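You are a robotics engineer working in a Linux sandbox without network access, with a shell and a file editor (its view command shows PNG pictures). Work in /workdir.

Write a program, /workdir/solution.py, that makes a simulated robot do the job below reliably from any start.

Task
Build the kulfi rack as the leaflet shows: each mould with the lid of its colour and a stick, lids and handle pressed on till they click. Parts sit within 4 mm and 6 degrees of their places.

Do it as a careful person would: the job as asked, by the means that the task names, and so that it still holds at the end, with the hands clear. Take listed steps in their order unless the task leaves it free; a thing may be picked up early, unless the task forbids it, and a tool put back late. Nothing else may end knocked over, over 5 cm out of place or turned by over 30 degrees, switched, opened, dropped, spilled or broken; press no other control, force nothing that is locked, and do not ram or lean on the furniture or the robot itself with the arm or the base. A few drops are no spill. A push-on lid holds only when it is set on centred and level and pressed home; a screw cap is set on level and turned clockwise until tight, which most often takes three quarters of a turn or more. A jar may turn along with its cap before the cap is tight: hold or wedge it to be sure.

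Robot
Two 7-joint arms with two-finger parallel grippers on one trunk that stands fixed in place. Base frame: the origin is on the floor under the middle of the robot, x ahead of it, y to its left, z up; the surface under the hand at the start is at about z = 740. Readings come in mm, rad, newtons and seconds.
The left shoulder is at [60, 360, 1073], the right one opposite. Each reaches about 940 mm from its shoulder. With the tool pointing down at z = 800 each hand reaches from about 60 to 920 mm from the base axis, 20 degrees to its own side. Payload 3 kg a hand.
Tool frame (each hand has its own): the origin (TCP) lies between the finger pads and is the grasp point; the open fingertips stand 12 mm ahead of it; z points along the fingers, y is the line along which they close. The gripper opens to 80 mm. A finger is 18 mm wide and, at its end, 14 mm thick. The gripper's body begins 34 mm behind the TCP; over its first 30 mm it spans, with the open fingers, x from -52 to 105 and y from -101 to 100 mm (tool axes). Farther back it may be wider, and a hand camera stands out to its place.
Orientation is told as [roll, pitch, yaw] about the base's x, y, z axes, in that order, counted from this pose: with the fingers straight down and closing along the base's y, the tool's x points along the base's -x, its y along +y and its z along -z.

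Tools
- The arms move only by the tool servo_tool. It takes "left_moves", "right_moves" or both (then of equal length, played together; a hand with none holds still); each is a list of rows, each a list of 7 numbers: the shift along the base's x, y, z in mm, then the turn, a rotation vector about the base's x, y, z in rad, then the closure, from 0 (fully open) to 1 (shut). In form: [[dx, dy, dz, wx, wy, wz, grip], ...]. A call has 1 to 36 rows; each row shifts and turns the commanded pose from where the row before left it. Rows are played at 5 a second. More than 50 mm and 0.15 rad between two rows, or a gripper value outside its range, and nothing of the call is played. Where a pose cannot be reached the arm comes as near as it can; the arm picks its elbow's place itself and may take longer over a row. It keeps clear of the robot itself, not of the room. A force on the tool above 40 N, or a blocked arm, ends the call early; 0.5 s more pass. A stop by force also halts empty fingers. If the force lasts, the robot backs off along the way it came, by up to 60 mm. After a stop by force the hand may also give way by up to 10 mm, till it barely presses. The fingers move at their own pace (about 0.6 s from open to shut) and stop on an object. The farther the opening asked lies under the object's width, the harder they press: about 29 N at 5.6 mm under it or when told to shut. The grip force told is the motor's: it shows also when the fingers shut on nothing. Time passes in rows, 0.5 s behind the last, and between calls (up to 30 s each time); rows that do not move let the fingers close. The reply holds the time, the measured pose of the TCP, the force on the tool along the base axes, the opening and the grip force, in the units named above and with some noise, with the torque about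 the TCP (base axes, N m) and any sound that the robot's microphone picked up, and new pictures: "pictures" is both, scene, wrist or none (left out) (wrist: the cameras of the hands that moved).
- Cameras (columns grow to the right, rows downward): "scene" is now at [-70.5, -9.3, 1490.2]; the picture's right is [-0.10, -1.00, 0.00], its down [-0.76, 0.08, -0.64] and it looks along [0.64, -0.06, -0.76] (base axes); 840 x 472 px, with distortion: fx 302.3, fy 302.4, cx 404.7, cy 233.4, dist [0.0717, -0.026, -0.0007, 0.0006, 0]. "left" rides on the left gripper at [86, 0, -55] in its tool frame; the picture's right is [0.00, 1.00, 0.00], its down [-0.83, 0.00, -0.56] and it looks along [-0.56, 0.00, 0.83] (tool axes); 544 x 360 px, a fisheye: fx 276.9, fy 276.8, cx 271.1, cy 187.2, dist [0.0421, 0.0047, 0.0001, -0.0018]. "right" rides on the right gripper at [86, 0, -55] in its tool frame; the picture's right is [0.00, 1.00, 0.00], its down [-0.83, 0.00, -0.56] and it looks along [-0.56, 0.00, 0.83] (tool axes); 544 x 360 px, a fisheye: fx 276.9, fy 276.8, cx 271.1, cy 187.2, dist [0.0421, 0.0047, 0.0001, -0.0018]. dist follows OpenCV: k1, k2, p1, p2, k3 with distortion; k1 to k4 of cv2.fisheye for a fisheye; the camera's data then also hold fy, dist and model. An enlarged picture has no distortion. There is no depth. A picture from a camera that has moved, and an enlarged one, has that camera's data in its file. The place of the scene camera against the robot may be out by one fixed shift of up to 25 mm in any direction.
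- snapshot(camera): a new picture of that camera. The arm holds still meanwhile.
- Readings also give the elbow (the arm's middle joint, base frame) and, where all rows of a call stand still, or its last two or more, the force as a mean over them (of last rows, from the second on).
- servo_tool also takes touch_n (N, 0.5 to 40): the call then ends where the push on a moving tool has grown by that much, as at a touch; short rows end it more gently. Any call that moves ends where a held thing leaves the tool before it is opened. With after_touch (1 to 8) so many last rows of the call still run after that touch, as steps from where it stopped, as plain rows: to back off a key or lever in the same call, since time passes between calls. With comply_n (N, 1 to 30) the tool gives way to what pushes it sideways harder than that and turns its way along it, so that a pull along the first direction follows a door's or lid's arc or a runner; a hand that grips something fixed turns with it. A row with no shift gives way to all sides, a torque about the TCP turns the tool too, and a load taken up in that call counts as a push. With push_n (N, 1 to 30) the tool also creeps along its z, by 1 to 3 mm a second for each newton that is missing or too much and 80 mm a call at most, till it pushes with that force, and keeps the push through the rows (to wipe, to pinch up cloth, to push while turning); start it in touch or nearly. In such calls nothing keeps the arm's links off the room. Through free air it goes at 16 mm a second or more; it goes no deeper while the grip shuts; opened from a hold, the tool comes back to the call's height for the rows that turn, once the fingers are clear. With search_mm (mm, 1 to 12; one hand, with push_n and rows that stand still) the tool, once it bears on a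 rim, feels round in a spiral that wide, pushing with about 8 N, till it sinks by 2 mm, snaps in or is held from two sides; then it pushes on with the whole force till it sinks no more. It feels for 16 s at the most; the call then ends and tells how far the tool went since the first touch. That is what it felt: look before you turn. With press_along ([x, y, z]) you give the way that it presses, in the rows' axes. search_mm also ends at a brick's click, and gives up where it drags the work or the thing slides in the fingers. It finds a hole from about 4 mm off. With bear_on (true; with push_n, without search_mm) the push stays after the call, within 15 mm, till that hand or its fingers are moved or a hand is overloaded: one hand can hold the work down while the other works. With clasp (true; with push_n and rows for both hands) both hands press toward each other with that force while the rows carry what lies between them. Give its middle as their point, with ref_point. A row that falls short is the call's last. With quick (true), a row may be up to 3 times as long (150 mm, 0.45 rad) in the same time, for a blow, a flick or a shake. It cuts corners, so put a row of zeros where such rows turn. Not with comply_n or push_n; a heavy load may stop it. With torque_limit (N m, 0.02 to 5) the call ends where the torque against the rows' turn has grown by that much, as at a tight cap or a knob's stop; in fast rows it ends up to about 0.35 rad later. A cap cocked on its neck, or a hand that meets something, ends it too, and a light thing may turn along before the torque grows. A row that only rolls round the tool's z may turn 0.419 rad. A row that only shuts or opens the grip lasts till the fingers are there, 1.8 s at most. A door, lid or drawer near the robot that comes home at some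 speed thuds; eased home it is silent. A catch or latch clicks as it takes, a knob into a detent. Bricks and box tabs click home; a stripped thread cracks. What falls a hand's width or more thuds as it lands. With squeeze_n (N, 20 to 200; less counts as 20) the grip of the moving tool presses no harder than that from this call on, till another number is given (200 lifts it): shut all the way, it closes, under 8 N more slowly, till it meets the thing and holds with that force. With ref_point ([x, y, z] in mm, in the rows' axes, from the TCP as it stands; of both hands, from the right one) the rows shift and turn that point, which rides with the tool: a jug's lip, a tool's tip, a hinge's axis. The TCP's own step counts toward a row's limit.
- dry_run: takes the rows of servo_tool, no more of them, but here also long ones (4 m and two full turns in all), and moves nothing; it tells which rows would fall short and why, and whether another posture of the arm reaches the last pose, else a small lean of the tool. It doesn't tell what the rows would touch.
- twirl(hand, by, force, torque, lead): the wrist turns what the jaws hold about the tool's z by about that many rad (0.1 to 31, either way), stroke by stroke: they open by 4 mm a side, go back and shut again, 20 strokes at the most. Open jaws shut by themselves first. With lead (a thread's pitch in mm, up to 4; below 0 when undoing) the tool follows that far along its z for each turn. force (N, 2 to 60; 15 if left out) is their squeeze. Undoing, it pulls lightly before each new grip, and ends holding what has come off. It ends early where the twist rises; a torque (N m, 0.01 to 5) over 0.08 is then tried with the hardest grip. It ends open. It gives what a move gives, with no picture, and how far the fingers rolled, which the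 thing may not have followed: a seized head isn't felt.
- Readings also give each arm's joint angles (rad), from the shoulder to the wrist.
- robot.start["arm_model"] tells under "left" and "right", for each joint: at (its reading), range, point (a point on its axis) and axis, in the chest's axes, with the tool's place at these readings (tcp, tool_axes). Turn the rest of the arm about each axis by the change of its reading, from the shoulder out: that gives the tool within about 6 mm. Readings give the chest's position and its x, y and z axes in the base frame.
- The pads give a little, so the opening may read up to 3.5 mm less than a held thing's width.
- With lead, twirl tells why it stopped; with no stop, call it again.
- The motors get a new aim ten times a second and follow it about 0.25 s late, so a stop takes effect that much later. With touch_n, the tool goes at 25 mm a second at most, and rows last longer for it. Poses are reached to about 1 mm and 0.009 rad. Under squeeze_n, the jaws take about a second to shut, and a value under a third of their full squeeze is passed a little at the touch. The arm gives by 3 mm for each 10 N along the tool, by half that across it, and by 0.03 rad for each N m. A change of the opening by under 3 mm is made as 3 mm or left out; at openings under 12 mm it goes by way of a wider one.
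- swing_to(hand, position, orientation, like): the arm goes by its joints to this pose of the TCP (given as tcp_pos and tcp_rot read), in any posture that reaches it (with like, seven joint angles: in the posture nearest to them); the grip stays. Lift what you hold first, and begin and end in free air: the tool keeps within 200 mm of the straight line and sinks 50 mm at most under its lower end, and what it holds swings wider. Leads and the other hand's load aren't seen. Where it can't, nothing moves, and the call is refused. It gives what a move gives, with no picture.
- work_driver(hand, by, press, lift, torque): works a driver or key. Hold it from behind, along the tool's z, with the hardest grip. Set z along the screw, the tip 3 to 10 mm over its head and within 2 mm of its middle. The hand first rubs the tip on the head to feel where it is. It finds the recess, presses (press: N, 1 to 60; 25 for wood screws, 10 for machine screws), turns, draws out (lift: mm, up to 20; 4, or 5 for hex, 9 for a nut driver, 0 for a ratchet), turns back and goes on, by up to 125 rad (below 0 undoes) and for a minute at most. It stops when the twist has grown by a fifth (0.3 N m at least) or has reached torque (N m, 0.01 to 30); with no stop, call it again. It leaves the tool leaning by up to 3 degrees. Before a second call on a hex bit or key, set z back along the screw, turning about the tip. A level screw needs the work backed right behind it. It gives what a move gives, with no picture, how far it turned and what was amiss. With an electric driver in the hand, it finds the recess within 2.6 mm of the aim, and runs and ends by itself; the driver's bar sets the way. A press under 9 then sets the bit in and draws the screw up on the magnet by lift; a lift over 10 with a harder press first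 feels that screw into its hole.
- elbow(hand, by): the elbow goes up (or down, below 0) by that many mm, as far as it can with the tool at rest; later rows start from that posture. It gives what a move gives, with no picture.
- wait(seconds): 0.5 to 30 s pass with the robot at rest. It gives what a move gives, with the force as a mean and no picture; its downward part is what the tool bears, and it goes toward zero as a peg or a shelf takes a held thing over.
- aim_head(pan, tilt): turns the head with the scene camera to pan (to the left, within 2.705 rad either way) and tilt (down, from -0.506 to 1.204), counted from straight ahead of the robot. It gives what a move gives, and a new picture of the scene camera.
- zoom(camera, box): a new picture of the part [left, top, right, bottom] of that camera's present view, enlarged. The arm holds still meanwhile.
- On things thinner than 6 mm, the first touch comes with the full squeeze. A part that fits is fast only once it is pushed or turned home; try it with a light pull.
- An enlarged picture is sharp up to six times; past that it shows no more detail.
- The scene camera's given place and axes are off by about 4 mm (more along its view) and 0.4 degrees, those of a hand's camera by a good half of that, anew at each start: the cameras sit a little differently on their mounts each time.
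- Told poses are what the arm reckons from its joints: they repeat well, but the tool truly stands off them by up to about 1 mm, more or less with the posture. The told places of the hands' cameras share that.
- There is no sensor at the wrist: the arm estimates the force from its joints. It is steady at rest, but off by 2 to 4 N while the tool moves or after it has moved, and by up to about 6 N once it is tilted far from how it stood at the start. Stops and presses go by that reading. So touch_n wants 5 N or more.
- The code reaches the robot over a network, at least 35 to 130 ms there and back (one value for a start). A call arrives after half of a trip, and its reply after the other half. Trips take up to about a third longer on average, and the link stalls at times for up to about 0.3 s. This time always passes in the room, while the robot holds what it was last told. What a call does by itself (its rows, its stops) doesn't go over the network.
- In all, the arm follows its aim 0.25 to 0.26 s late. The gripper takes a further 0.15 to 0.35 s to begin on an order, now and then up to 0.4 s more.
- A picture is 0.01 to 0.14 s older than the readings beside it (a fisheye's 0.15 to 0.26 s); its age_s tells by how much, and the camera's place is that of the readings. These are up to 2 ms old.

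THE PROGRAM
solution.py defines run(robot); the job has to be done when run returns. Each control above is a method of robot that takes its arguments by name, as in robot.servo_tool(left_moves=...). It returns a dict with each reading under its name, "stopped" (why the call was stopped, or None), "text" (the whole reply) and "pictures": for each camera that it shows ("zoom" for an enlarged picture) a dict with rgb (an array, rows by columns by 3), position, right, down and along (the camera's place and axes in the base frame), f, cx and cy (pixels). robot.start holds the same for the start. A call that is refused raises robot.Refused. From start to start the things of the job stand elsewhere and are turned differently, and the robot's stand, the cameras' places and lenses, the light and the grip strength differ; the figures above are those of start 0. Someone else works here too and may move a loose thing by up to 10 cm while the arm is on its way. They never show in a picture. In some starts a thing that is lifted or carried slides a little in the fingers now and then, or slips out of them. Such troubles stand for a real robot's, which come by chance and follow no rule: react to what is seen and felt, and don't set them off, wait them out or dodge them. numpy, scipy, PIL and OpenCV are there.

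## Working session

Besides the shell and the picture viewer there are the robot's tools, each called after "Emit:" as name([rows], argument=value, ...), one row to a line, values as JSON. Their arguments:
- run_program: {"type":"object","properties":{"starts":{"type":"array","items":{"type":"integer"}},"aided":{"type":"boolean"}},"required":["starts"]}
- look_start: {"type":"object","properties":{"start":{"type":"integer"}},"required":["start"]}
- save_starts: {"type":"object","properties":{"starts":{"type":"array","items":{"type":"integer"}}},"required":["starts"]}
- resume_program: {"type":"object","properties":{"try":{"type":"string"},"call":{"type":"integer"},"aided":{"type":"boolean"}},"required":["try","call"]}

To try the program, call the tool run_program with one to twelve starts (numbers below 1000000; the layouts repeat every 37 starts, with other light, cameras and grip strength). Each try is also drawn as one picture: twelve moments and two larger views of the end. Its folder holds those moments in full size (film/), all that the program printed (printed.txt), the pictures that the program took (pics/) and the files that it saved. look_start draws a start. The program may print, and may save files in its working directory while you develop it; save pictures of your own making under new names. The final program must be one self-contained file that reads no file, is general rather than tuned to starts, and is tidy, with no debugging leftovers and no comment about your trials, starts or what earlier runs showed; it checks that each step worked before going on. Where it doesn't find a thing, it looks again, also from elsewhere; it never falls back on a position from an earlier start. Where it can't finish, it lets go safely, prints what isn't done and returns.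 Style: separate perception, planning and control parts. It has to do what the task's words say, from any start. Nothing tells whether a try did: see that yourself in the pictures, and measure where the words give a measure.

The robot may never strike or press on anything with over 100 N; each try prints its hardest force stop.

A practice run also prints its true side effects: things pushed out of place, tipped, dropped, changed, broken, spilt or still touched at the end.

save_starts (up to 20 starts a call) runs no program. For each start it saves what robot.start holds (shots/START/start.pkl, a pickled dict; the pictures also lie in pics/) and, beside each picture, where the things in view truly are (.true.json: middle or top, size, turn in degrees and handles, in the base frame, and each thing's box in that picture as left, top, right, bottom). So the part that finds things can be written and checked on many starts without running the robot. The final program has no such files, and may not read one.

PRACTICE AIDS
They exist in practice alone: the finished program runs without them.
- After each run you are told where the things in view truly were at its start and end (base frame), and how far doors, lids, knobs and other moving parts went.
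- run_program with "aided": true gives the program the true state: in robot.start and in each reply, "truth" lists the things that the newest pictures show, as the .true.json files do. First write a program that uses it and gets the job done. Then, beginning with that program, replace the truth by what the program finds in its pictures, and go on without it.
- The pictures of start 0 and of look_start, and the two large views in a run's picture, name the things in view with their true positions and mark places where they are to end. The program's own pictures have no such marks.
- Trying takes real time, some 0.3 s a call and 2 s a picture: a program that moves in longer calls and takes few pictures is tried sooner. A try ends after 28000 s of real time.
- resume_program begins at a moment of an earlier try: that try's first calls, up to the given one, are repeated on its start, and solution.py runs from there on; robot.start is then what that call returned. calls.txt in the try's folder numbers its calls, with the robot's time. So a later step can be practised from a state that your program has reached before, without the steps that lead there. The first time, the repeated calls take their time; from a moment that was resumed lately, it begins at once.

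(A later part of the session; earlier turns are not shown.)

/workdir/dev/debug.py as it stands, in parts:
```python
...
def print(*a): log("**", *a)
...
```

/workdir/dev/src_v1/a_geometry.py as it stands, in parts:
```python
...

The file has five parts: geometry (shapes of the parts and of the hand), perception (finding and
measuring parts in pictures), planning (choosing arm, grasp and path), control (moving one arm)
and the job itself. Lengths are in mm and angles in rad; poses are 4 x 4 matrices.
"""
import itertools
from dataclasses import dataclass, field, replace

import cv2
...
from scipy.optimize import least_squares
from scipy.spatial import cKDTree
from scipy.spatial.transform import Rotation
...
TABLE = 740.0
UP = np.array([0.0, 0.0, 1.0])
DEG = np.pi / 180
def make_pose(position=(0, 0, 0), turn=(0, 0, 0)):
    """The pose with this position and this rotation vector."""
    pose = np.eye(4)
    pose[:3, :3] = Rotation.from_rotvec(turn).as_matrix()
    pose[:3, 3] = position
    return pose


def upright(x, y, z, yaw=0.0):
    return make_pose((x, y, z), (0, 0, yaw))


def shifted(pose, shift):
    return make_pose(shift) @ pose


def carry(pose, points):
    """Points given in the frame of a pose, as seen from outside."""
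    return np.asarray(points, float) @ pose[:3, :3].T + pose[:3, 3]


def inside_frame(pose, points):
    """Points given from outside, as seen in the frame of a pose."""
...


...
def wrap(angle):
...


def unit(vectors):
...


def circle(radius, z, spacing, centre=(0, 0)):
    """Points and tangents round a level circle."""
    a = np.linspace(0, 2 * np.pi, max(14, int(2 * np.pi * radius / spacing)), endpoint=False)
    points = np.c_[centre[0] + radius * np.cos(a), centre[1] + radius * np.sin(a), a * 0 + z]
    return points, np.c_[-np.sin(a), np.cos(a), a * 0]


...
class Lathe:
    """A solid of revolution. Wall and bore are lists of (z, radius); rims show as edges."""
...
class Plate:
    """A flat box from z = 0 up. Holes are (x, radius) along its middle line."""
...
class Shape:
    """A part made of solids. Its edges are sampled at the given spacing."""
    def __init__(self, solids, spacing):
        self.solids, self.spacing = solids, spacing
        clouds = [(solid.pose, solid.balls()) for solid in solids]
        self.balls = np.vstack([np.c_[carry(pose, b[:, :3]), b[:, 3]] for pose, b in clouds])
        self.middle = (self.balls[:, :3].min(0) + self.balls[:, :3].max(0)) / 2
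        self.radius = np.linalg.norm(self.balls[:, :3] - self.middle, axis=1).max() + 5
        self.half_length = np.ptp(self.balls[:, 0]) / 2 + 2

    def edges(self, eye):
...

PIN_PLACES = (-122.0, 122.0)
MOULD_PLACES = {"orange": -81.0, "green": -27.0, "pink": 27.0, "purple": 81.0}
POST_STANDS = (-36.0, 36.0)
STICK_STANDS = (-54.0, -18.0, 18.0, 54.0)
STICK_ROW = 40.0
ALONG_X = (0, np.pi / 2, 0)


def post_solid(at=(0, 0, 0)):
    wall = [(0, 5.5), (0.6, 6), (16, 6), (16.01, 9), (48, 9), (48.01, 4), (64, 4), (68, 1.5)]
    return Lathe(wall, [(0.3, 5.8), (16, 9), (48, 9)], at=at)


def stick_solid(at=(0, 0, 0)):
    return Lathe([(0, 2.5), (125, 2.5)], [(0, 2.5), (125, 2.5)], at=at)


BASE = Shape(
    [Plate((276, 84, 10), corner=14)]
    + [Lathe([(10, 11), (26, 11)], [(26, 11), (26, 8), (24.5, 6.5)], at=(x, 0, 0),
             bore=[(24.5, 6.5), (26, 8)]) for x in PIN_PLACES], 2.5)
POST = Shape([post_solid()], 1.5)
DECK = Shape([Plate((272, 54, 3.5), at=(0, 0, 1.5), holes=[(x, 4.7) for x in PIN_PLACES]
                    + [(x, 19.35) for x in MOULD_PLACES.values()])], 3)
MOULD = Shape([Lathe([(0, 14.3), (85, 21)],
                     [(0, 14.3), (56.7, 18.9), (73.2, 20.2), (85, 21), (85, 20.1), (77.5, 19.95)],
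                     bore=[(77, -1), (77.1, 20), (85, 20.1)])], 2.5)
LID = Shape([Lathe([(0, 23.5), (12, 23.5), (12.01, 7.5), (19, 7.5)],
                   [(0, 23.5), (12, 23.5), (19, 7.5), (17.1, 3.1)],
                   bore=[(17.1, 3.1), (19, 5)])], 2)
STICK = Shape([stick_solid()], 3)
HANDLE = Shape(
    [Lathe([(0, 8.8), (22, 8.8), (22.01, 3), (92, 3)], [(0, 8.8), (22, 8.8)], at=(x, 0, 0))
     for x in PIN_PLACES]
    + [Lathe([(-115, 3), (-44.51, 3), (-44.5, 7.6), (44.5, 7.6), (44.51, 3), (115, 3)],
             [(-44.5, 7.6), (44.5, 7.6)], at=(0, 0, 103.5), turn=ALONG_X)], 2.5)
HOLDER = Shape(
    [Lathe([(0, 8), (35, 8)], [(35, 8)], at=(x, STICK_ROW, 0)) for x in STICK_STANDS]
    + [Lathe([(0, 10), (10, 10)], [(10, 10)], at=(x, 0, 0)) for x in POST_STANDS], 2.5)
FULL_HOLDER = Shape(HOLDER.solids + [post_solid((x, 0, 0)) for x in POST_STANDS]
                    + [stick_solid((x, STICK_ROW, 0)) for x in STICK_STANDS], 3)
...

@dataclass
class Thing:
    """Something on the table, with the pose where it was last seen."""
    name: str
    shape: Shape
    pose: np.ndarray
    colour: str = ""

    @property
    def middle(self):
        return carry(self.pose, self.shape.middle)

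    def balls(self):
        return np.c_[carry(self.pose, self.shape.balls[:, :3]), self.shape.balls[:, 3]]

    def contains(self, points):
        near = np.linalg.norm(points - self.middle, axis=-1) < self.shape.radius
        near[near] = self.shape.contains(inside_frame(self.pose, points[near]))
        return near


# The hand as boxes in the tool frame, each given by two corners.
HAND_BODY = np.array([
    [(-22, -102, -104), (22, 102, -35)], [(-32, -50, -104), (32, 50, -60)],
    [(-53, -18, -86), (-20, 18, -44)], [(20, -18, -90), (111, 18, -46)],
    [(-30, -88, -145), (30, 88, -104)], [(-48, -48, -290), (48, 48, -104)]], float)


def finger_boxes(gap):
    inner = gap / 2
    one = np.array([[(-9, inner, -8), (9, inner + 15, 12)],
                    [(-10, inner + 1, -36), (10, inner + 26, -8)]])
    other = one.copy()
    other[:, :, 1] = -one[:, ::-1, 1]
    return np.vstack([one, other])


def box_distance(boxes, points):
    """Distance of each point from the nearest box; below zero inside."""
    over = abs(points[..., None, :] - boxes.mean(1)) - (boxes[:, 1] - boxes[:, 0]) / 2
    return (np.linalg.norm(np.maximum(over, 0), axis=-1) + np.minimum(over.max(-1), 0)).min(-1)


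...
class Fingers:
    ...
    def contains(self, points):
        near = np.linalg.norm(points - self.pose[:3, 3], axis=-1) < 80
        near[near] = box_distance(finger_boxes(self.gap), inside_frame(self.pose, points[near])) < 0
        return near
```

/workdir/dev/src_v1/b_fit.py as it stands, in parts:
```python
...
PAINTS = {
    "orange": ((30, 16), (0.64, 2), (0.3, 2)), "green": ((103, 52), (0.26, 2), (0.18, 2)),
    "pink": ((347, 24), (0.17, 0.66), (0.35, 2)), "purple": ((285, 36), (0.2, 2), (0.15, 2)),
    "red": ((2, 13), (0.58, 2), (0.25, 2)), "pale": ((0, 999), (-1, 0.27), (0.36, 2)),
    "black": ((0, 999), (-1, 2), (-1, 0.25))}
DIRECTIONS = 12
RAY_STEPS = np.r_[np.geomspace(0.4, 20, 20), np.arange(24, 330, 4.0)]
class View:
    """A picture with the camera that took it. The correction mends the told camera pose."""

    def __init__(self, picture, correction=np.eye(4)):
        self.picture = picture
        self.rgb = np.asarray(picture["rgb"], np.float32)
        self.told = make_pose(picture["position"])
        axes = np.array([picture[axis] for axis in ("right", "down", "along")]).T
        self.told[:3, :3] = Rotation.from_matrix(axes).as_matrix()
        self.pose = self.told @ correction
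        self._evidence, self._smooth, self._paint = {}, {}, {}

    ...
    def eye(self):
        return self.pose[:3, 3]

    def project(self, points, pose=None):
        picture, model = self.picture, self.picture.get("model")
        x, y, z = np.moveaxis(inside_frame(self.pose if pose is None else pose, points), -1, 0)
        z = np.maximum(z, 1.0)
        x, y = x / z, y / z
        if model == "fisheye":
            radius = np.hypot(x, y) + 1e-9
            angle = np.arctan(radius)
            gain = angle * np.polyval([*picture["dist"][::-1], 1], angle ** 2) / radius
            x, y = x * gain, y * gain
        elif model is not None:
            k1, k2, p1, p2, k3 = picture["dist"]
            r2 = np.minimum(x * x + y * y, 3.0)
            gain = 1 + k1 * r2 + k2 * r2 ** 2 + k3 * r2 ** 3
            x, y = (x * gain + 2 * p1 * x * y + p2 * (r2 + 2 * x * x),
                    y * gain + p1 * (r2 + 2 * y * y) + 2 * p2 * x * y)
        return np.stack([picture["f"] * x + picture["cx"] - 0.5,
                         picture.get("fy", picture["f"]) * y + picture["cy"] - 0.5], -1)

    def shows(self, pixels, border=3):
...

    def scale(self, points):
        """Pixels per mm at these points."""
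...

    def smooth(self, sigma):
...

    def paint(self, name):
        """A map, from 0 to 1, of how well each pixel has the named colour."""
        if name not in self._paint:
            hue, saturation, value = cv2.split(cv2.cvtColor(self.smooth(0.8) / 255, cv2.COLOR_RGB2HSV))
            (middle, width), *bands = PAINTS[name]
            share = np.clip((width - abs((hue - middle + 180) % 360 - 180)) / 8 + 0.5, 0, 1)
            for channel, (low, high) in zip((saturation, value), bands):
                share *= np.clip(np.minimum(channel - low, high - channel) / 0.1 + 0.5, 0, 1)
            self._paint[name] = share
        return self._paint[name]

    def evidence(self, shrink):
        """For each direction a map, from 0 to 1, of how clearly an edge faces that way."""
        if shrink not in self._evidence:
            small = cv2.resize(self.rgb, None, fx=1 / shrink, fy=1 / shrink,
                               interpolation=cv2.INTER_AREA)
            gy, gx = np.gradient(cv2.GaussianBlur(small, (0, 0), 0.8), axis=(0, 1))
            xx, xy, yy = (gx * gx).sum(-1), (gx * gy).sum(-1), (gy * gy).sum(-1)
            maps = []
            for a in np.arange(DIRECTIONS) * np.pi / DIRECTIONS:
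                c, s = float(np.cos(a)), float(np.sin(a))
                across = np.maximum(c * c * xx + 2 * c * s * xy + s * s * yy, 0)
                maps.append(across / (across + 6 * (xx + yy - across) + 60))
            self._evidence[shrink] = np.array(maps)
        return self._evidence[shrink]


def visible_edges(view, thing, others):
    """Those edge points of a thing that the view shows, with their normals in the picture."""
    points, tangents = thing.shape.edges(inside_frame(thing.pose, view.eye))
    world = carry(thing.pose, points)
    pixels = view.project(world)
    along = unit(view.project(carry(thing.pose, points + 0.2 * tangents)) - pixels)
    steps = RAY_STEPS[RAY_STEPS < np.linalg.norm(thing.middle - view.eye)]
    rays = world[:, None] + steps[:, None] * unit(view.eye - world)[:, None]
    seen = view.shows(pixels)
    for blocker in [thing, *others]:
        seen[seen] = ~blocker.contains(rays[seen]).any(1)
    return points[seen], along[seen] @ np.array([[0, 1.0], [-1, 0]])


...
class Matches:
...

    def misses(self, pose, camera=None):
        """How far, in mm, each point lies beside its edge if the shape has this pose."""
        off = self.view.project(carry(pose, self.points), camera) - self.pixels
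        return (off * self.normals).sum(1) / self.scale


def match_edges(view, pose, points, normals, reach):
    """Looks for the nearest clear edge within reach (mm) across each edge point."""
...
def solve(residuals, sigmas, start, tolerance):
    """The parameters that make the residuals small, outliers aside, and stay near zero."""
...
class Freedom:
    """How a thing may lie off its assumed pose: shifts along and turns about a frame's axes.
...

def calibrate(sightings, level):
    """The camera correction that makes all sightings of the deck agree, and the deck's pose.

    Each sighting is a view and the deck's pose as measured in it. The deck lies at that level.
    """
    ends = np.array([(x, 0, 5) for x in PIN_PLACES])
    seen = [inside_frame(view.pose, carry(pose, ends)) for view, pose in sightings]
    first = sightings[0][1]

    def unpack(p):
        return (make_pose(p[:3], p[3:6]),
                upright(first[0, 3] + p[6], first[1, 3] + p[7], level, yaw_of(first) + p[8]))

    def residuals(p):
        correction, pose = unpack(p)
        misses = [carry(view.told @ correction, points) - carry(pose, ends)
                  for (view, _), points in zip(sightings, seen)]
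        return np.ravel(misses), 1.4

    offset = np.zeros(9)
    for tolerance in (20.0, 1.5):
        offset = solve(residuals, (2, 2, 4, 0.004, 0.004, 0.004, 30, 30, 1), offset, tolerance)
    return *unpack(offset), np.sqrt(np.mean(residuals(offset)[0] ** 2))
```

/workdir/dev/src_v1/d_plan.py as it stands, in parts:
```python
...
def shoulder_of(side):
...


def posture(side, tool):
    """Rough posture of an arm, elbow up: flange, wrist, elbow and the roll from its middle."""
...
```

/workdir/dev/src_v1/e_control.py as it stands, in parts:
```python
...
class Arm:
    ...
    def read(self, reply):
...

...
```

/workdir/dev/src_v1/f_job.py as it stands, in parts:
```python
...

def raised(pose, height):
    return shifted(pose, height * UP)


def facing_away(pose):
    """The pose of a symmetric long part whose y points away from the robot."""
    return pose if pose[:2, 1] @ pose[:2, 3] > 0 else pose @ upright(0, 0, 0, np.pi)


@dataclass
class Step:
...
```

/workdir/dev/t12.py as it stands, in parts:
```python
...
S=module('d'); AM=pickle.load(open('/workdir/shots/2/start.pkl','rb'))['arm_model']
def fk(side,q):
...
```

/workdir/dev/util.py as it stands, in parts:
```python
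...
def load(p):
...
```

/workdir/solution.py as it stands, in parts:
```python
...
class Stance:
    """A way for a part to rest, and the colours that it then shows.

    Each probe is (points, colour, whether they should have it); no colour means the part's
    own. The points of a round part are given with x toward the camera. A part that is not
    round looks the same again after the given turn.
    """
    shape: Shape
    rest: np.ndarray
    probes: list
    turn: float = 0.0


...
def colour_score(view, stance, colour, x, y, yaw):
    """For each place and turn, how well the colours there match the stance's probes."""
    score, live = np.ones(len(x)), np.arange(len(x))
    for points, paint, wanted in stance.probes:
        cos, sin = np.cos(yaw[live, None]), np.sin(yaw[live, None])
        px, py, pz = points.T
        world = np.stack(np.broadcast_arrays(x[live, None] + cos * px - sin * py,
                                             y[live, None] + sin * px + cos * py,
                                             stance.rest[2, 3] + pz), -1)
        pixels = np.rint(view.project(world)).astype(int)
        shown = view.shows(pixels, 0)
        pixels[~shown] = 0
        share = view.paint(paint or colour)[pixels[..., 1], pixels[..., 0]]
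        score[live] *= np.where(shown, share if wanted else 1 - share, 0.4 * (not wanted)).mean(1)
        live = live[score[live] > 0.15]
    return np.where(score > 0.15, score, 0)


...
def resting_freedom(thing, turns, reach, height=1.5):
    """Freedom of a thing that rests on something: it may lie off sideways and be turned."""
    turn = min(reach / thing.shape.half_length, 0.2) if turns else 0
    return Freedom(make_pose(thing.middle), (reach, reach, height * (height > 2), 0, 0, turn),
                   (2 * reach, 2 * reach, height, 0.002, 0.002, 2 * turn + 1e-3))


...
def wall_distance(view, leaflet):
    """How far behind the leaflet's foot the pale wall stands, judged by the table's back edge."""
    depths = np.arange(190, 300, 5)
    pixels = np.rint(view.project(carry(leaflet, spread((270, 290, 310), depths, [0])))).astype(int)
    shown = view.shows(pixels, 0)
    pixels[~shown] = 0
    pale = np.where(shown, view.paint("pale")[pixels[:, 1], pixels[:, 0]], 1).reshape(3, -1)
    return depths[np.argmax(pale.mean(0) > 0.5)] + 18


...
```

```bash
cd /workdir/dev; python3 - <<'E'
import re,glob,numpy as np,collections
D=collections.defaultdict(list)
for f in glob.glob('/workdir/runs/01[78]*/log.txt'):
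    for l in open(f):
        m=re.search(r'check (.*?) (\d\.\d+) \[(.*)\] (.*)',l)
        if m:
            n=m[1]; k=n.split()[0] if n[-1].isdigit() else n.split()[-1]; v=np.array(m[3].split(),float)
            D[k].append((float(m[2]),np.hypot(*v[:2]),v[2],float(m[4])))
np.set_printoptions(precision=2,suppress=True)
for k,v in D.items():
    v=np.array(v); print(k,len(v),'q',np.percentile(v[:,0],[0,10,50]),'xy',np.percentile(v[:,1],[50,90,100]),'dz',np.percentile(v[:,2],[0,10,90,100]),'lean',np.percentile(v[:,3],[50,90,100]))
E
grep -A22 "STEP handle" ../runs/017_start0/log.txt | tail -12 | cut -c1-170; grep -A40 "STEP handle" ../runs/017_start0/log.txt | grep -E "fit|height|search" | cut -c1-250
cat > t14.py <<'E'
from t12 import *
rows=[]
for r in sorted(glob.glob('/workdir/runs/018*')):
    for n,h,p,rot,q,e,tq,ff in pickle.load(open(r+'/joints.pkl','rb')):
        if abs(q[2])>1.3 or p[2]>1100: continue
        T=S.make_pose(p); T[:3,:3]=R.from_euler('xyz',rot).as_matrix(); T=T@S.FINGERS_DOWN
        rows.append((h,T,q,fk(h,q)[4]))
for up in (0,100,200,300,'old'):
    E=[]
    for h,T,q,W in rows:
        a=T[:3,2]; fl=T[:3,3]-207*a
        if up=='old': w=S.posture(h,T)[1]
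        else: t=S.shoulder_of(h)+up*S.UP-fl; w=fl+88*S.unit(t-t@a*a)
        E.append((np.linalg.norm(w-W),np.degrees(np.arccos(-a[2]))))
    E=np.array(E); print(up,np.percentile(E[:,0],[50,90,99]),np.percentile(E[E[:,1]>25,0],[50,90,99]))
Q=np.degrees([q for h,T,q,W in rows]); print(Q.min(0),Q.max(0))
L=json.load(open('leaf37.json')); print([int(215-S.inside_frame(np.array(L[str(i)]),(310,-560,1150))[1]) for i in range(37)])
print([int(215-S.inside_frame(np.array(L[str(i)]),(470,-260,1150))[1]) for i in range(37)])
E
python3 t14.py; python3 --version
```

```text
post 27 q [0.65 0.81 0.84] xy [0.51 2.16 2.8 ] dz [-0.9  -0.7  -0.06  0.2 ] lean [0.4 0.5 0.6]
deck 12 q [0.75 0.76 0.78] xy [0.57 0.85 1.46] dz [-0.7  -0.48  0.3   0.4 ] lean [0.15 0.2  0.2 ]
mould 46 q [0.48 0.56 0.76] xy [1.   2.6  3.83] dz [-1.3  -0.05  1.2   3.1 ] lean [0.3 0.8 1.6]
lid 36 q [0.65 0.67 0.72] xy [1.48 2.71 5.82] dz [0.5 0.7 1.7 2. ] lean [0.95 1.2  1.3 ]
stick 35 q [0.76 0.79 0.82] xy [0.86 1.48 1.9 ] dz [-0.4 -0.3  0.   0. ] lean [0.1 0.3 0.6]
handle 9 q [0.58 0.59 0.63] xy [0.64 1.64 1.7 ] dz [-0.1  -0.1   0.92  1.  ] lean [0.3 0.4 0.4]
  700    #295 r 3  [549.6  -9.1 852.5] [-24.5 -12.8  50.4] F [-1.6  0.2 -0.7] gap 15.4
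  702    #296 r 8  [549.1  -8.9 901.2] [-24.5 -12.8  50.4] F [-0.2  1.4 -2.5] gap 15.4
  705    #297 r 12  [644.2 -98.1 951.2] [-24.5 -12.8  51. ] F [-1.   0.7 -1.4] gap 15.4
  705  fit73 handle q0.58 d [0.3 0.1 0.8] lean 0.4 dyaw -0.0
  707    #299 r 4  [ 643.4 -100.   924.6] [-24.4 -12.8  50.4] F [ 0.1  0.1 -0.5] gap 15.4
  708    #300 r 2  [643.4 -99.9 924.7] [-24.4 -12.8  50.4] F [ 0.2  0.1 -0.5] gap 15.4
  711    #301 r 12 {'touch_n': 9} [ 643.4 -100.5  909.1] [-24.5 -13.6  50.4] F [-1.1 -0.6  0.6] gap 15.4 stopped in row 12 (right hand): the force on the tool changed by 
  711 ** height 4.056958514141343
  728    #302 r 3 {'push_n': 12, 'search_mm': 4, 'press_along': [0, 0, -1]} [643.8 -99.5 908.8] [-24.4 -13.6  50.8] F [-2.1 -2.   3.6] gap 15.4 the right tool went since 
  728 ** height after search 3.7569585141412745
  728 ** FAIL handle the handle does not go in
  731    #304 r 3  [643.4 -99.6 909. ] [-24.5 -13.8  50.8] F [-0.7  1.  -0.9] gap 59.7
  685  fit70 post 1 q0.91 d [ 1.   1.9 -0. ] lean 0.0 dyaw -0.0 ERR [ 0.6  0.4 -0.1] tilt 0
  688  fit71 post 2 q0.94 d [ 1.1  1.2 -0. ] lean 0.0 dyaw -0.0 ERR [ 0.7  0.3 -0. ] tilt 0
  693  fit72 handle q0.51 d [ 0.2 -0.  -0. ] lean 0.3 dyaw -0.3
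  705  fit73 handle q0.58 d [0.3 0.1 0.8] lean 0.4 dyaw -0.0
  711 ** height 4.056958514141343
  728    #302 r 3 {'push_n': 12, 'search_mm': 4, 'press_along': [0, 0, -1]} [643.8 -99.5 908.8] [-24.4 -13.6  50.8] F [-2.1 -2.   3.6] gap 15.4 the right tool went since the first touch: [0.1, 0.6, -0.1]
  728 ** height after search 3.7569585141412745
0 [ 27.35  70.5  111.62] [26.71 72.77 78.35]
100 [ 27.38  66.46 106.35] [24.72 62.76 70.15]
200 [26.56 65.49 99.54] [23.54 59.2  65.34]
300 [26.42 64.51 95.09] [22.22 60.07 69.35]
old [26.4  57.55 92.4 ] [19.53 60.5  80.53]
[ -70.47  -11.97  -60.62   26.18 -115.68  -12.61 -185.98] [ 91.62  81.47  74.48 156.99 145.47 133.61 119.92]
[223, 204, 115, 232, 281, 593, 199, 250, 254, 196, 241, 201, 277, 520, 204, 206, 613, 142, 227, 193, 464, 252, 247, 557, 261, 252, 591, 170, 615, 201, 220, 127, 309, 678, 684, 552, 217]
[333, 301, 233, 337, 382, 435, 299, 352, 350, 297, 342, 300, 351, 363, 299, 299, 452, 259, 318, 297, 320, 348, 347, 397, 345, 350, 434, 280, 454, 300, 330, 242, 397, 518, 509, 392, 313]
Python 3.13.15/workdir/dev/t14.py:14: RuntimeWarning: invalid value encountered in arccos
  E.append((np.linalg.norm(w-W),np.degrees(np.arccos(-a[2]))))
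```

```bash
cd /workdir; python3 - <<'E'
s=open('src/a_geometry.py').read()
s=s[:s.index('import itertools')].replace(s[s.index('The file has five'):s.index('"""\nimport')],
'''The file has five parts: geometry (shapes of the parts and of the hand), perception (finding and
measuring parts in pictures), planning (choosing arm, grip and way), control (moving the arms)
and the job itself. Lengths are in mm and angles in rad; poses are 4 x 4 matrices.
''')+s[s.index('import itertools'):]
s=s.replace('''import itertools
from dataclasses import dataclass, field, replace
''','''import copy
import heapq
import itertools
from collections import Counter
from dataclasses import dataclass, replace
''').replace('from scipy.spatial import cKDTree','from scipy.spatial import ConvexHull, cKDTree')
s=s.replace('''def carry(pose, points):''','''def raised(pose, height):
    return shifted(pose, height * UP)


def facing_away(pose):
    """The pose of a symmetric long part in which its y points away from the robot."""
    return pose if pose[:2, 1] @ pose[:2, 3] > 0 else pose @ upright(0, 0, 0, np.pi)


def carry(pose, points):''')
s=s.replace('''def circle(radius''','''def dot(first, second):
    return (first * second).sum(-1)


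def spread(xs, ys, zs):
    return np.array(list(itertools.product(xs, ys, zs)), float)


def circle(radius''')
s=s.replace('''        self.half_length = np.ptp(self.balls[:, 0]) / 2 + 2
''','''        self.round = len(solids) == 1 and isinstance(solids[0], Lathe)
''')
a=s.index('PIN_PLACES = '); b=s.index('# The hand as boxes')
s=s[:a]+'''PIN_PLACES = (-122.0, 122.0)
MOULD_PLACES = {"orange": -81.0, "green": -27.0, "pink": 27.0, "purple": 81.0}
POST_STANDS = spread((-36, 36), [0], [8])
STICK_STANDS = spread((-54, -18, 18, 54), [40], [8])
DECK_STAND, HANDLE_STAND = (0, 0, 20), (0, 45.5, 9)
BAR_HEIGHT = 103.5
LEAFLET_LEAN = 29 * DEG

BASE = Shape(
    [Plate((276, 84, 10), corner=14)]
    + [Lathe([(10, 11), (26, 11)], [(26, 11), (26, 8), (24.5, 6.5)], at=(x, 0, 0),
             bore=[(24.5, 6.5), (26, 8)]) for x in PIN_PLACES], 2.5)
POST = Shape([Lathe([(0, 5.5), (0.6, 6), (16, 6), (16.01, 9), (48, 9), (48.01, 4), (64, 4),
                     (68, 1.5)], [(0.3, 5.8), (16, 9), (48, 9)])], 1.5)
DECK = Shape([Plate((272, 54, 3.5), at=(0, 0, 1.5), holes=[(x, 4.7) for x in PIN_PLACES]
                    + [(x, 19.35) for x in MOULD_PLACES.values()])], 3)
MOULD = Shape([Lathe([(0, 14.3), (85, 21)],
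                     [(0, 14.3), (56.7, 18.9), (73.2, 20.2), (85, 21), (85, 20.1), (77.5, 19.95)],
                     bore=[(77, -1), (77.1, 20), (85, 20.1)])], 2.5)
LID = Shape([Lathe([(0, 23.5), (12, 23.5), (12.01, 7.5), (19, 7.5)],
                   [(0, 23.5), (12, 23.5), (19, 7.5), (17.1, 3.1)],
                   bore=[(17.1, 3.1), (19, 5)])], 2)
STICK = Shape([Lathe([(0, 2.5), (125, 2.5)], [(0, 2.5), (125, 2.5)])], 3)
HANDLE = Shape(
    [Lathe([(0, 8.8), (22, 8.8), (22.01, 3), (92, 3)], [(0, 8.8), (22, 8.8)], at=(x, 0, 0))
     for x in PIN_PLACES]
    + [Lathe([(-115, 3), (-44.51, 3), (-44.5, 7.6), (44.5, 7.6), (44.51, 3), (115, 3)],
             [(-44.5, 7.6), (44.5, 7.6)], at=(0, 0, BAR_HEIGHT), turn=(0, np.pi / 2, 0))], 2.5)
HOLDER = Shape(
    [Plate((150, 76, 8), corner=8, at=(0, 19, 0))]
    + [Lathe([(0, 8), (35, 8)], [(35, 8)], at=stand) for stand in STICK_STANDS]
    + [Lathe([(0, 10), (10, 10)], [(10, 10)], at=stand) for stand in POST_STANDS], 3)
TRAY = Shape(
    [Plate((278, 90, 8), corner=6, at=(0, 18, 0))]
    + [Plate((8, 58, 12), at=(x, 1, 8)) for x in (-54, 54)]
    + [Lathe([(8, 4), (21, 4)], [(21, 4)], at=(x, HANDLE_STAND[1], 0)) for x in PIN_PLACES], 3)
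LEAFLET = Shape([Plate((420, 300, 8), turn=(np.pi / 2 - LEAFLET_LEAN, 0, 0), underside=False,
                       at=carry(make_pose(turn=(-LEAFLET_LEAN, 0, 0)), (0, 8, 150)))], 8)
LEAFLET_PROP = Shape([Plate((420, 265, 2), at=(0, 165, 131), turn=(-1.43, 0, 0))], 50)
WALL = Shape([Plate((1600, 560, 2), at=(0, 0, 280), turn=(np.pi / 2, 0, 0))], 50)


@dataclass(eq=False)
class Thing:
    """Something on the table, with the pose where it was last seen.

    The carrier is the thing that it sits in. If it is missing, lost_at tells where to look first.
    """
    name: str
    shape: Shape
    pose: np.ndarray
    colour: str = ""
    carrier: "Thing" = None
    lost_at: np.ndarray = None

    @property
    def middle(self):
        return carry(self.pose, self.shape.middle)

    @property
    def points(self):
        return carry(self.pose, self.shape.balls[:, :3])

    @property
    def lost(self):
        return self.lost_at is not None or (self.carrier is not None and self.carrier.lost)

    def balls(self):
        return np.c_[self.points, self.shape.balls[:, 3]]

    def contains(self, points):
        near = np.linalg.norm(points - self.middle, axis=-1) < self.shape.radius
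        near[near] = self.shape.contains(inside_frame(self.pose, points[near]))
        return near


class World:
    """The things on the table, and the part of the table that belongs to the job."""

    def __init__(self):
        self.things = []
        self.borders = None

    def add(self, *fields, **more):
        self.things.append(Thing(*fields, **more))
        return self.things[-1]

    def others(self, *left_out):
        return [thing for thing in self.things if thing not in left_out]

    def riders(self, carrier):
        return [thing for thing in self.things if thing.carrier is carrier]

    def blockers(self, *left_out):
        """The things that may hide something from a camera."""
        return [thing for thing in self.others(*left_out)
                if not thing.lost and thing.shape not in (WALL, LEAFLET_PROP)]

    def assembly(self, carrier):
        """A thing and all that sits in it, as one thing."""
        solids = list(carrier.shape.solids)
        for rider in self.riders(carrier):
            for solid in map(copy.copy, rider.shape.solids if rider.lost_at is None else ()):
                solid.pose = np.linalg.inv(carrier.pose) @ rider.pose @ solid.pose
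                solids.append(solid)
        return replace(carrier, shape=Shape(solids, carrier.shape.spacing))

    def move(self, thing, pose):
        """Takes note of where a thing was seen; what sits in it goes along."""
        for rider in self.riders(thing):
            rider.pose = pose @ np.linalg.inv(thing.pose) @ rider.pose
        thing.pose, thing.lost_at = pose, None

    def mark_out(self):
        """Takes the ground that the job's things stand on as the place where it may work."""
        points = np.vstack([thing.points for thing in self.blockers()])
        self.borders = ConvexHull(points[points[:, 2] < TABLE + 30, :2]).equations

    def overhang(self, points):
        """How far each point lies outside that place."""
        return (points[..., :2] @ self.borders[:, :2].T + self.borders[:, 2]).max(-1)


'''+s[b:]
s=s.replace('''        near[near] = box_distance(finger_boxes(self.gap), inside_frame(self.pose, points[near])) < 0
''','''        local = inside_frame(self.pose, points[near])
        near[near] = box_distance(finger_boxes(self.gap), local) < 0
''')
open('src/a_geometry.py','w').write(s)

s=open('src/b_fit.py').read()
s=s.replace('''    def __init__(self, picture, correction=np.eye(4)):
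        self.picture = picture
''','''    def __init__(self, picture, correction=np.eye(4), fingers=()):
        self.picture, self.fingers = picture, fingers
''')
s=s.replace('''"""A picture with the camera that took it. The correction mends the told camera pose."""''','''"""A picture, the camera that took it and the fingers before that camera.

    The correction mends the told pose of the camera.
    """''')
a=s.index('    def paint(self'); b=s.index('    def evidence(self')
s=s[:a]+'''    def paint(self, name):
        """A map, from 0 to 1, of how well each pixel has the named colour."""
        if name not in self._paint:
            hsv = cv2.cvtColor(self.smooth(0.8) / 255, cv2.COLOR_RGB2HSV)
            hue, saturation, value = cv2.split(hsv)
            (middle, width), *bands = PAINTS[name]
            share = np.clip((width - abs((hue - middle + 180) % 360 - 180)) / 8 + 0.5, 0, 1)
            for channel, (low, high) in zip((saturation, value), bands):
                share *= np.clip(np.minimum(channel - low, high - channel) / 0.1 + 0.5, 0, 1)
            if name == "straw":
                share *= self.thin_lines()
            self._paint[name] = share
        return self._paint[name]

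    def thin_lines(self):
        """A map, from 0 to 1, of the thin things that are brighter than what lies round them."""
        green = self.smooth(0.8)[..., 1]
        size = 2 * int(5 * self.picture["f"] / (self.eye[2] - TABLE)) + 3
        ground = cv2.morphologyEx(green, cv2.MORPH_OPEN, np.ones((size, size), np.uint8))
        return np.clip(((green + 1) / (ground + 1) - 1.04) / 0.12, 0, 1)

'''+s[b:]
s=s.replace('''"black": ((0, 999), (-1, 2), (-1, 0.25))}''','''"black": ((0, 999), (-1, 2), (-1, 0.25)), "straw": ((38, 22), (0.25, 0.75), (0.25, 2))}''')
s=s.replace("for blocker in [thing, *others]:","for blocker in [thing, *others, *view.fingers]:")
s=s.replace('''    def misses(self, pose, camera=None):
        """How far, in mm, each point lies beside its edge if the shape has this pose."""
        off = self.view.project(carry(pose, self.points), camera) - self.pixels''','''    def misses(self, pose):
        """How far, in mm, each point lies beside its edge if the shape has this pose."""
        off = self.view.project(carry(pose, self.points)) - self.pixels''')
s=s.replace('''    def project(self, points, pose=None):''','''    def project(self, points):''').replace("inside_frame(self.pose if pose is None else pose, points)","inside_frame(self.pose, points)")
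a=s.index('@dataclass\nclass Fit:'); b=s.index('def calibrate(')
s=s[:a]+'''@dataclass
class Fit:
    """A pose for a thing. The quality is the share of its edges that were found there."""
    pose: np.ndarray
    quality: float = 0.0


def edge_evidence(view, world, normals, step):
    """For each of many placings of the edge points, the evidence for them in a view."""
    shrink = max(1, round(0.7 * step * float(view.scale(world[len(world) // 2, 0]))))
    maps = view.evidence(shrink)
    cells = np.rint((view.project(world) + 0.5) / shrink - 0.5).astype(int)
    cells = np.clip(cells, 0, (maps.shape[2] - 1, maps.shape[1] - 1))
    facing = np.rint(np.arctan2(normals[:, 1], normals[:, 0]) / np.pi * DIRECTIONS).astype(int)
    return maps[facing % DIRECTIONS, cells[..., 1], cells[..., 0]]


def scan(views, thing, freedom, edges, count):
    """Tries the whole range of the freedom coarsely; gives the best few offsets, and the step."""
    to_frame = np.linalg.inv(freedom.frame) @ thing.pose
    local = carry(to_frame, np.vstack([points for points, _ in edges]))
    ranges = np.array(freedom.ranges, float)
    levers = np.r_[1, 1, 1, [np.linalg.norm(np.cross(a, local), axis=1).mean() for a in np.eye(3)]]
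    step = max(0.8, 1 / min(float(view.scale(thing.middle)) for view in views))
    while np.prod(2 * np.ceil(ranges * levers / step) + 1) > 16000:
        step *= 1.15
    counts = np.ceil(ranges * levers / step).astype(int)
    axes = [np.linspace(-r, r, 2 * n + 1) for r, n in zip(ranges, counts)]
    offsets = np.stack(np.meshgrid(*axes, indexing="ij"), -1).reshape(-1, 6)
    turns = Rotation.from_rotvec(offsets[:, 3:]).as_matrix().transpose(0, 2, 1)
    some, evidence = slice(None, None, max(1, len(local) // 130)), []
    for view, (points, normals) in zip(views, edges):
        if len(points):
            moved = carry(to_frame, points[some]) @ turns + offsets[:, None, :3]
            evidence.append(edge_evidence(view, carry(freedom.frame, moved), normals[some], step))
    score = np.hstack(evidence).mean(1) - 0.01 * ((offsets / freedom.sigmas) ** 2).sum(1)
    grid = score.reshape(2 * counts + 1)
    peaks = np.flatnonzero(grid == ndimage.maximum_filter(grid, np.where(counts > 0, 5, 1)))
    return offsets[peaks[np.argsort(-score[peaks])[:count]]], step


def refine(views, thing, freedom, others, offset, step):
    """Draws a thing onto the edges near it; gives its offset and the quality of the fit."""
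    for turn, reach in enumerate((2 * step, 1.4 * step, step, 0.6, 0.5)):
        pose = freedom.move(thing.pose, offset)
        if turn % 2 == 0:
            edges = [visible_edges(view, replace(thing, pose=pose), others) for view in views]
        matches = [match_edges(view, pose, points, normals, reach)
                   for view, (points, normals) in zip(views, edges) if len(points) > 5]
        if not matches:
            return offset, 0.0
        weights = np.concatenate([match.weights for match in matches])
        tolerance = max(0.5 * reach, 0.7 / np.median(matches[0].scale))

        def residuals(by):
            moved = freedom.move(thing.pose, by)
            return np.concatenate([match.misses(moved) for match in matches]), weights

        offset = solve(residuals, freedom.sigmas, offset, tolerance)
    return offset, np.mean(weights * np.exp(-0.5 * (residuals(offset)[0] / tolerance) ** 2))


def measure(views, thing, freedom, others=(), tries=3):
    """Fits a thing to the views, in which the other things may hide some of it."""
    edges = [visible_edges(view, thing, others) for view in views]
    if max(len(points) for points, _ in edges) < 12:
        return Fit(thing.pose)
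    starts, step = scan(views, thing, freedom, edges, tries)
    fits = [refine(views, thing, freedom, others, start, step) for start in starts]
    offset, quality = max(fits, key=lambda fit: fit[1] - 0.01 * np.sum((fit[0] / freedom.sigmas) ** 2))
    return Fit(freedom.move(thing.pose, offset), quality)


'''+s[b:]
s=s.replace('''    offset, quality = max(fits, key=lambda fit: fit[1] - 0.01 * np.sum((fit[0] / freedom.sigmas) ** 2))
''','''    scores = [quality - 0.01 * np.sum((offset / freedom.sigmas) ** 2) for offset, quality in fits]
    offset, quality = fits[np.argmax(scores)]
''')
s=s.replace('''def calibrate(sightings, level):
    """The camera correction that makes all sightings of the deck agree, and the deck's pose.

    Each sighting is a view and the deck's pose as measured in it. The deck lies at that level.
    """''','''def calibrate(sightings, level):
    """The camera correction that makes all sightings of the deck agree, and the deck's pose.

    Each sighting is a view and the deck's pose as measured in it. The deck lies at that level.
    Also gives by how much the sightings still differ.
    """''')
open('src/b_fit.py','w').write(s)
E
cat > src/c_find.py <<'E'
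# ======================================================================================
# Perception: finding a part anywhere in a picture
# ======================================================================================

@dataclass(eq=False)
class Stance:
    """A way for a part to rest, and the colours that it then shows.

    Each probe is (points of the part, colour, whether they should have it); no colour means the
    part's own. The part looks the same again after the given turn about the vertical. With no
    turn it is round, and its points are given with x toward the camera.
    """
    rest: np.ndarray
    probes: list
    turn: float = 0.0

    def at(self, height):
        """The same stance on something of this height."""
        return replace(self, rest=raised(self.rest, height))


def resting(shape, turn=(0, 0, 0)):
    """The pose of a shape that is turned so and rests on the table over the origin."""
    thing = Thing("", shape, make_pose(turn=turn))
    balls = thing.balls()
    lowest = (balls[:, 2] - balls[:, 3]).min() if any(turn) else 0
    return shifted(thing.pose, (*-thing.middle[:2], TABLE - lowest))


def on_leaflet(xs, heights):
    return np.array([(x, h * np.sin(LEAFLET_LEAN), h * np.cos(LEAFLET_LEAN))
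                     for x in xs for h in heights])


def handle_tipped(angle):
    return Stance(resting(HANDLE, (angle * DEG, 0, 0)), [
        (spread((-36, -12, 12, 36), [0], [BAR_HEIGHT]), "red", True),
        (np.vstack([spread(PIN_PLACES, [0], (7, 15)), [(0, 0, BAR_HEIGHT)]]), "red", True),
        (spread((-60, 60), [0], [BAR_HEIGHT]), "red", False)], 2 * np.pi if angle else np.pi)


ON_TABLE = upright(0, 0, TABLE)
ON_SIDE = (0, np.pi / 2, 0)

DECK_FLAT = Stance(ON_TABLE, [
    (spread((-108, 0, 108), (-17, 17), [5]), "pale", True),
    (spread(MOULD_PLACES.values(), (-6, 6), [4]), "pale", False),
    (spread((-130, -54, 54, 130), (-19, 19), [5]), "pale", True),
    (np.vstack([spread((-100, 0, 100), (-38, 38), [3]), spread((-148, 148), (-15, 15), [3])]),
     "pale", False)], np.pi)
BASE_FLAT = Stance(ON_TABLE, [
    (spread((-100, 0, 100), (-30, 30), [10]), "pale", True),
    (spread((-128, -81, -27, 27, 81, 128), (-28, 0, 28), [10]), "pale", True),
    (spread((-100, -35, 35, 100), (-53, 53), [8]), "pale", False),
    (spread((-150, 150), (-25, 25), [8]), "pale", False)], np.pi)
HOLDER_FULL = Stance(ON_TABLE, [
    *[(stand + spread([0], [0], (22, 29, 36)), "black", True) for stand in POST_STANDS],
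    (spread((-58, -12, 0, 12, 58), (-12, 12), [37]), "black", False)], 2 * np.pi)
LEAFLET_STANDING = Stance(ON_TABLE, [
    (on_leaflet((-195, -10, 195), [8]), "pale", True),
    (spread((-190, -120, -40, 40, 120, 190), [-14], [0]), "pale", False),
    (on_leaflet((-200, 200), (25, 60, 100, 150, 220)), "pale", True),
    (np.vstack([on_leaflet((-224, 224), [4]), spread((-224, 224), [-8], [0])]), "pale", False)],
    2 * np.pi)
POST_STANDING = Stance(ON_TABLE, [
    (spread([6], (-4, 4), (22, 30, 38)), "black", True),
    (spread([0], (-17, 17), (22, 38)), "black", False)])
POST_LYING = Stance(resting(POST, ON_SIDE), [
    (spread([-3], (-3, 3), (21, 32, 43)), "black", True),
    (spread([0], (-17, 17), (21, 32, 43)), "black", False)], 2 * np.pi)
MOULD_STANDING = Stance(ON_TABLE, [
    (circle(11, 85, 9)[0], "", True),
    (np.array([(19, 0, 70), (16.5, 9.5, 70), (16.5, -9.5, 70)]), "", True),
    (spread([16], (-5, 0, 5), (25, 42)), "", False),
    (np.vstack([spread((-8, 4), (-29, 29), [85]), [(-30, 0, 85)]]), "", False)])
MOULD_LYING = Stance(resting(MOULD, (0, np.pi / 2 - np.arctan(6.7 / 85), 0)), [
    (np.vstack([spread([-19], [0], (61, 69)), spread([-15], (-12, 12), (61, 69))]), "", True),
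    (np.vstack([spread([-15], (-6, 0, 6), (8, 22, 36, 50)), [(-20, 0, 80)]]), "pale", True),
    (spread([0], (-31, 31), (20, 65)), "", False)], 2 * np.pi)
LID_FLAT = Stance(ON_TABLE, [
    (circle(17, 12, 9)[0], "", True),
    (np.vstack([spread((-8, 8), (-31, 31), [6]), [(31, 0, 0), (-31, 0, 12)]]), "", False)])
LID_OVERTURNED = Stance(resting(LID, (np.pi, 0, 0)), [
    (circle(17, 0, 9)[0], "", True),
    (np.vstack([spread((-8, 8), (-31, 31), [6]), [(33, 0, 12), (-31, 0, 0)]]), "", False)])
LID_ON_EDGE = Stance(resting(LID, ON_SIDE), [
    (np.vstack([spread([-12], (-17, 17), [6]), spread([-22], (-7, 7), [6])]), "", True),
    (np.vstack([spread([0], (-33, 33), [6]), spread([0], [0], (-26, 38))]), "", False)], 2 * np.pi)
STICK_LYING = Stance(resting(STICK, ON_SIDE), [
    (spread([0], [0], (8, 62, 117)), "straw", True),
    (spread([0], [0], np.linspace(5, 120, 12)), "straw", True),
    (spread([0], [0], (-16, -9, 134, 141)), "straw", False)], np.pi)
HANDLE_STANDING, HANDLE_LYING = handle_tipped(0), handle_tipped(90)

# The stances in which each shape is looked for; the first is the one that it has at the start.
STANCES = {
    BASE: [BASE_FLAT], HOLDER: [HOLDER_FULL], LEAFLET: [LEAFLET_STANDING], TRAY: [],
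    DECK: [DECK_FLAT.at(DECK_STAND[2]), DECK_FLAT],
    POST: [POST_STANDING.at(8), POST_LYING],
    MOULD: [MOULD_STANDING, MOULD_LYING],
    LID: [LID_FLAT, LID_OVERTURNED, LID_ON_EDGE],
    STICK: [STICK_LYING],
    HANDLE: [HANDLE_STANDING.at(HANDLE_STAND[2]), HANDLE_STANDING.at(40), HANDLE_LYING,
             HANDLE_LYING.at(14), *[handle_tipped(angle).at(4) for angle in (20, 40, 60, 75)]]}


def span_of(thing):
    """How far a thing reaches out sideways from its middle."""
    return np.linalg.norm((thing.points - thing.middle)[:, :2], axis=1).max()


def colour_score(view, stance, colour, x, y, yaw):
    """For each place and turn, how well the colours there match the stance's probes."""
    score, live = np.ones(len(x)), np.arange(len(x))
    for points, paint, wanted in stance.probes:
        cos, sin = np.cos(yaw[live, None]), np.sin(yaw[live, None])
        px, py, pz = carry(stance.rest, points).T
        world = np.stack(np.broadcast_arrays(x[live, None] + cos * px - sin * py,
                                             y[live, None] + sin * px + cos * py, pz), -1)
        pixels = np.rint(view.project(world)).astype(int)
        shown = view.shows(pixels, 0)
        pixels[~shown] = 0
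        share = view.paint(paint or colour)[pixels[..., 1], pixels[..., 0]]
        score[live] *= np.where(shown, share if wanted else 1 - share, 0.4 * (not wanted)).mean(1)
        live = live[score[live] > 0.15]
    return np.where(score > 0.15, score, 0)


def spot(view, thing, stance, centre, radius):
    """Yields the likeliest poses of a thing near the centre, judged by colour alone."""
    span = span_of(replace(thing, pose=stance.rest))
    step = 3.5 if span < 100 else 6.0
    x, y = np.mgrid[-radius:radius:step, -radius:radius:step].reshape(2, -1)
    x, y = np.array([x, y])[:, np.hypot(x, y) < radius] + np.array(centre)[:2, None]
    if stance.turn:
        yaws = np.arange(0, stance.turn, 1.2 * step / span)
        scores = np.array([colour_score(view, stance, thing.colour, x, y, np.full(len(x), yaw))
                           for yaw in yaws])
    else:
        yaws = np.arctan2(view.eye[1] - y, view.eye[0] - x)
        scores = colour_score(view, stance, thing.colour, x, y, yaws)[None]
    turns, places = np.nonzero(scores)
    scores = scores[turns, places]
    x, y, yaws = x[places], y[places], yaws[turns if stance.turn else places]
    while scores.any():
        best = scores.argmax()
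        yield scores[best], upright(x[best], y[best], 0, yaws[best]) @ stance.rest
        same = np.hypot(x - x[best], y - y[best]) < 20
        scores[same & (abs(wrap(yaws - yaws[best])) < np.pi / 2)] = 0


def resting_freedom(thing, reach, height=0.3):
    """Freedom of a thing that rests on something: it may lie off sideways and be turned."""
    spins = thing.shape.round and abs(thing.pose[2, 2]) > 0.98
    turn = 0 if spins else min(reach / span_of(thing), 0.3)
    return Freedom(make_pose(thing.middle), (reach, reach, height * (height > 2), 0, 0, turn),
                   (2 * reach, 2 * reach, height, 0.002, 0.002, 2 * turn + 1e-3))


def loose_freedom(thing, view):
    """Freedom of a thing that one view has shown, and that may lean or lie on something."""
    ray = unit(view.eye - thing.middle)
    across = unit(np.cross(thing.pose[:3, 2 if thing.shape.round else 0], ray))
    frame = make_pose(thing.middle)
    frame[:3, :3] = np.c_[across, np.cross(ray, across), ray]
    dip = min(16 / thing.shape.radius, 0.4)
    return Freedom(frame, (0, 0, 20, dip, 0.25 * (not thing.shape.round), 0),
                   (8, 8, 25, 0.4, 0.05 if thing.shape.round else 0.4, 0.2))


def is_hidden(view, thing, others):
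    """Whether most of a thing's upper side lies behind other things or outside the view."""
    top = thing.points[thing.points[:, 2] >= np.median(thing.points[:, 2]) - 0.1][::3]
    rays = top[:, None] + RAY_STEPS[:, None] * unit(view.eye - top)[:, None]
    hidden = [other.contains(rays).any(1) for other in [*others, *view.fingers]]
    return np.any([~view.shows(view.project(top)), *hidden], axis=0).mean() > 0.6


def is_taken(thing, others):
    """Whether another thing is known to be at this thing's place."""
    return any(np.linalg.norm(other.middle - thing.middle) < 14 for other in others
               if other.shape is thing.shape or other.colour == thing.colour != "")


def find(view, thing, stance, centre, radius, others=(), height=0.3):
    """Where the view may show the thing near the centre, the best fit first."""
    fits = []
    for colours, pose in itertools.islice(spot(view, thing, stance, centre, radius), 25):
        guess = replace(thing, pose=pose)
        if len(fits) == 6 or any(fit.quality > 0.9 * colours ** 0.5 for fit in fits):
            break
        if not is_hidden(view, guess, others) and not is_taken(guess, others):
            freedom = resting_freedom(guess, 10, height)
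            fit = measure([view], guess, freedom, others, tries=1 + (stance.turn > 0))
            fits.append(Fit(fit.pose, fit.quality * colours ** 0.5))
    return best_of(fits)


def best_of(fits):
    return sorted(fits, key=lambda fit: -fit.quality)


def confirm(views, thing, guess, others):
    """Fits a guess from the first view to all views: as it was if that holds, else freely."""
    thing = replace(thing, pose=guess.pose)
    rested = measure(views, thing, resting_freedom(thing, 4), others, tries=1)
    loose = measure(views, thing, loose_freedom(thing, views[0]), others)
    return loose if loose.quality > rested.quality + 0.06 else rested


def wall_distance(view, leaflet):
    """How far behind the leaflet's foot the pale wall stands, judged by the table's back edge."""
    depths = np.arange(190, 300, 5)
    points = carry(leaflet, spread((270, 290, 310), depths, [0]))
    pixels = np.rint(view.project(points)).astype(int)
    shown = view.shows(pixels, 0)
    pixels[~shown] = 0
    pale = np.where(shown, view.paint("pale")[pixels[:, 1], pixels[:, 0]], 1).reshape(3, -1)
    return depths[np.argmax(pale.mean(0) > 0.5)] + 18


E
```

```text
(no output)
```

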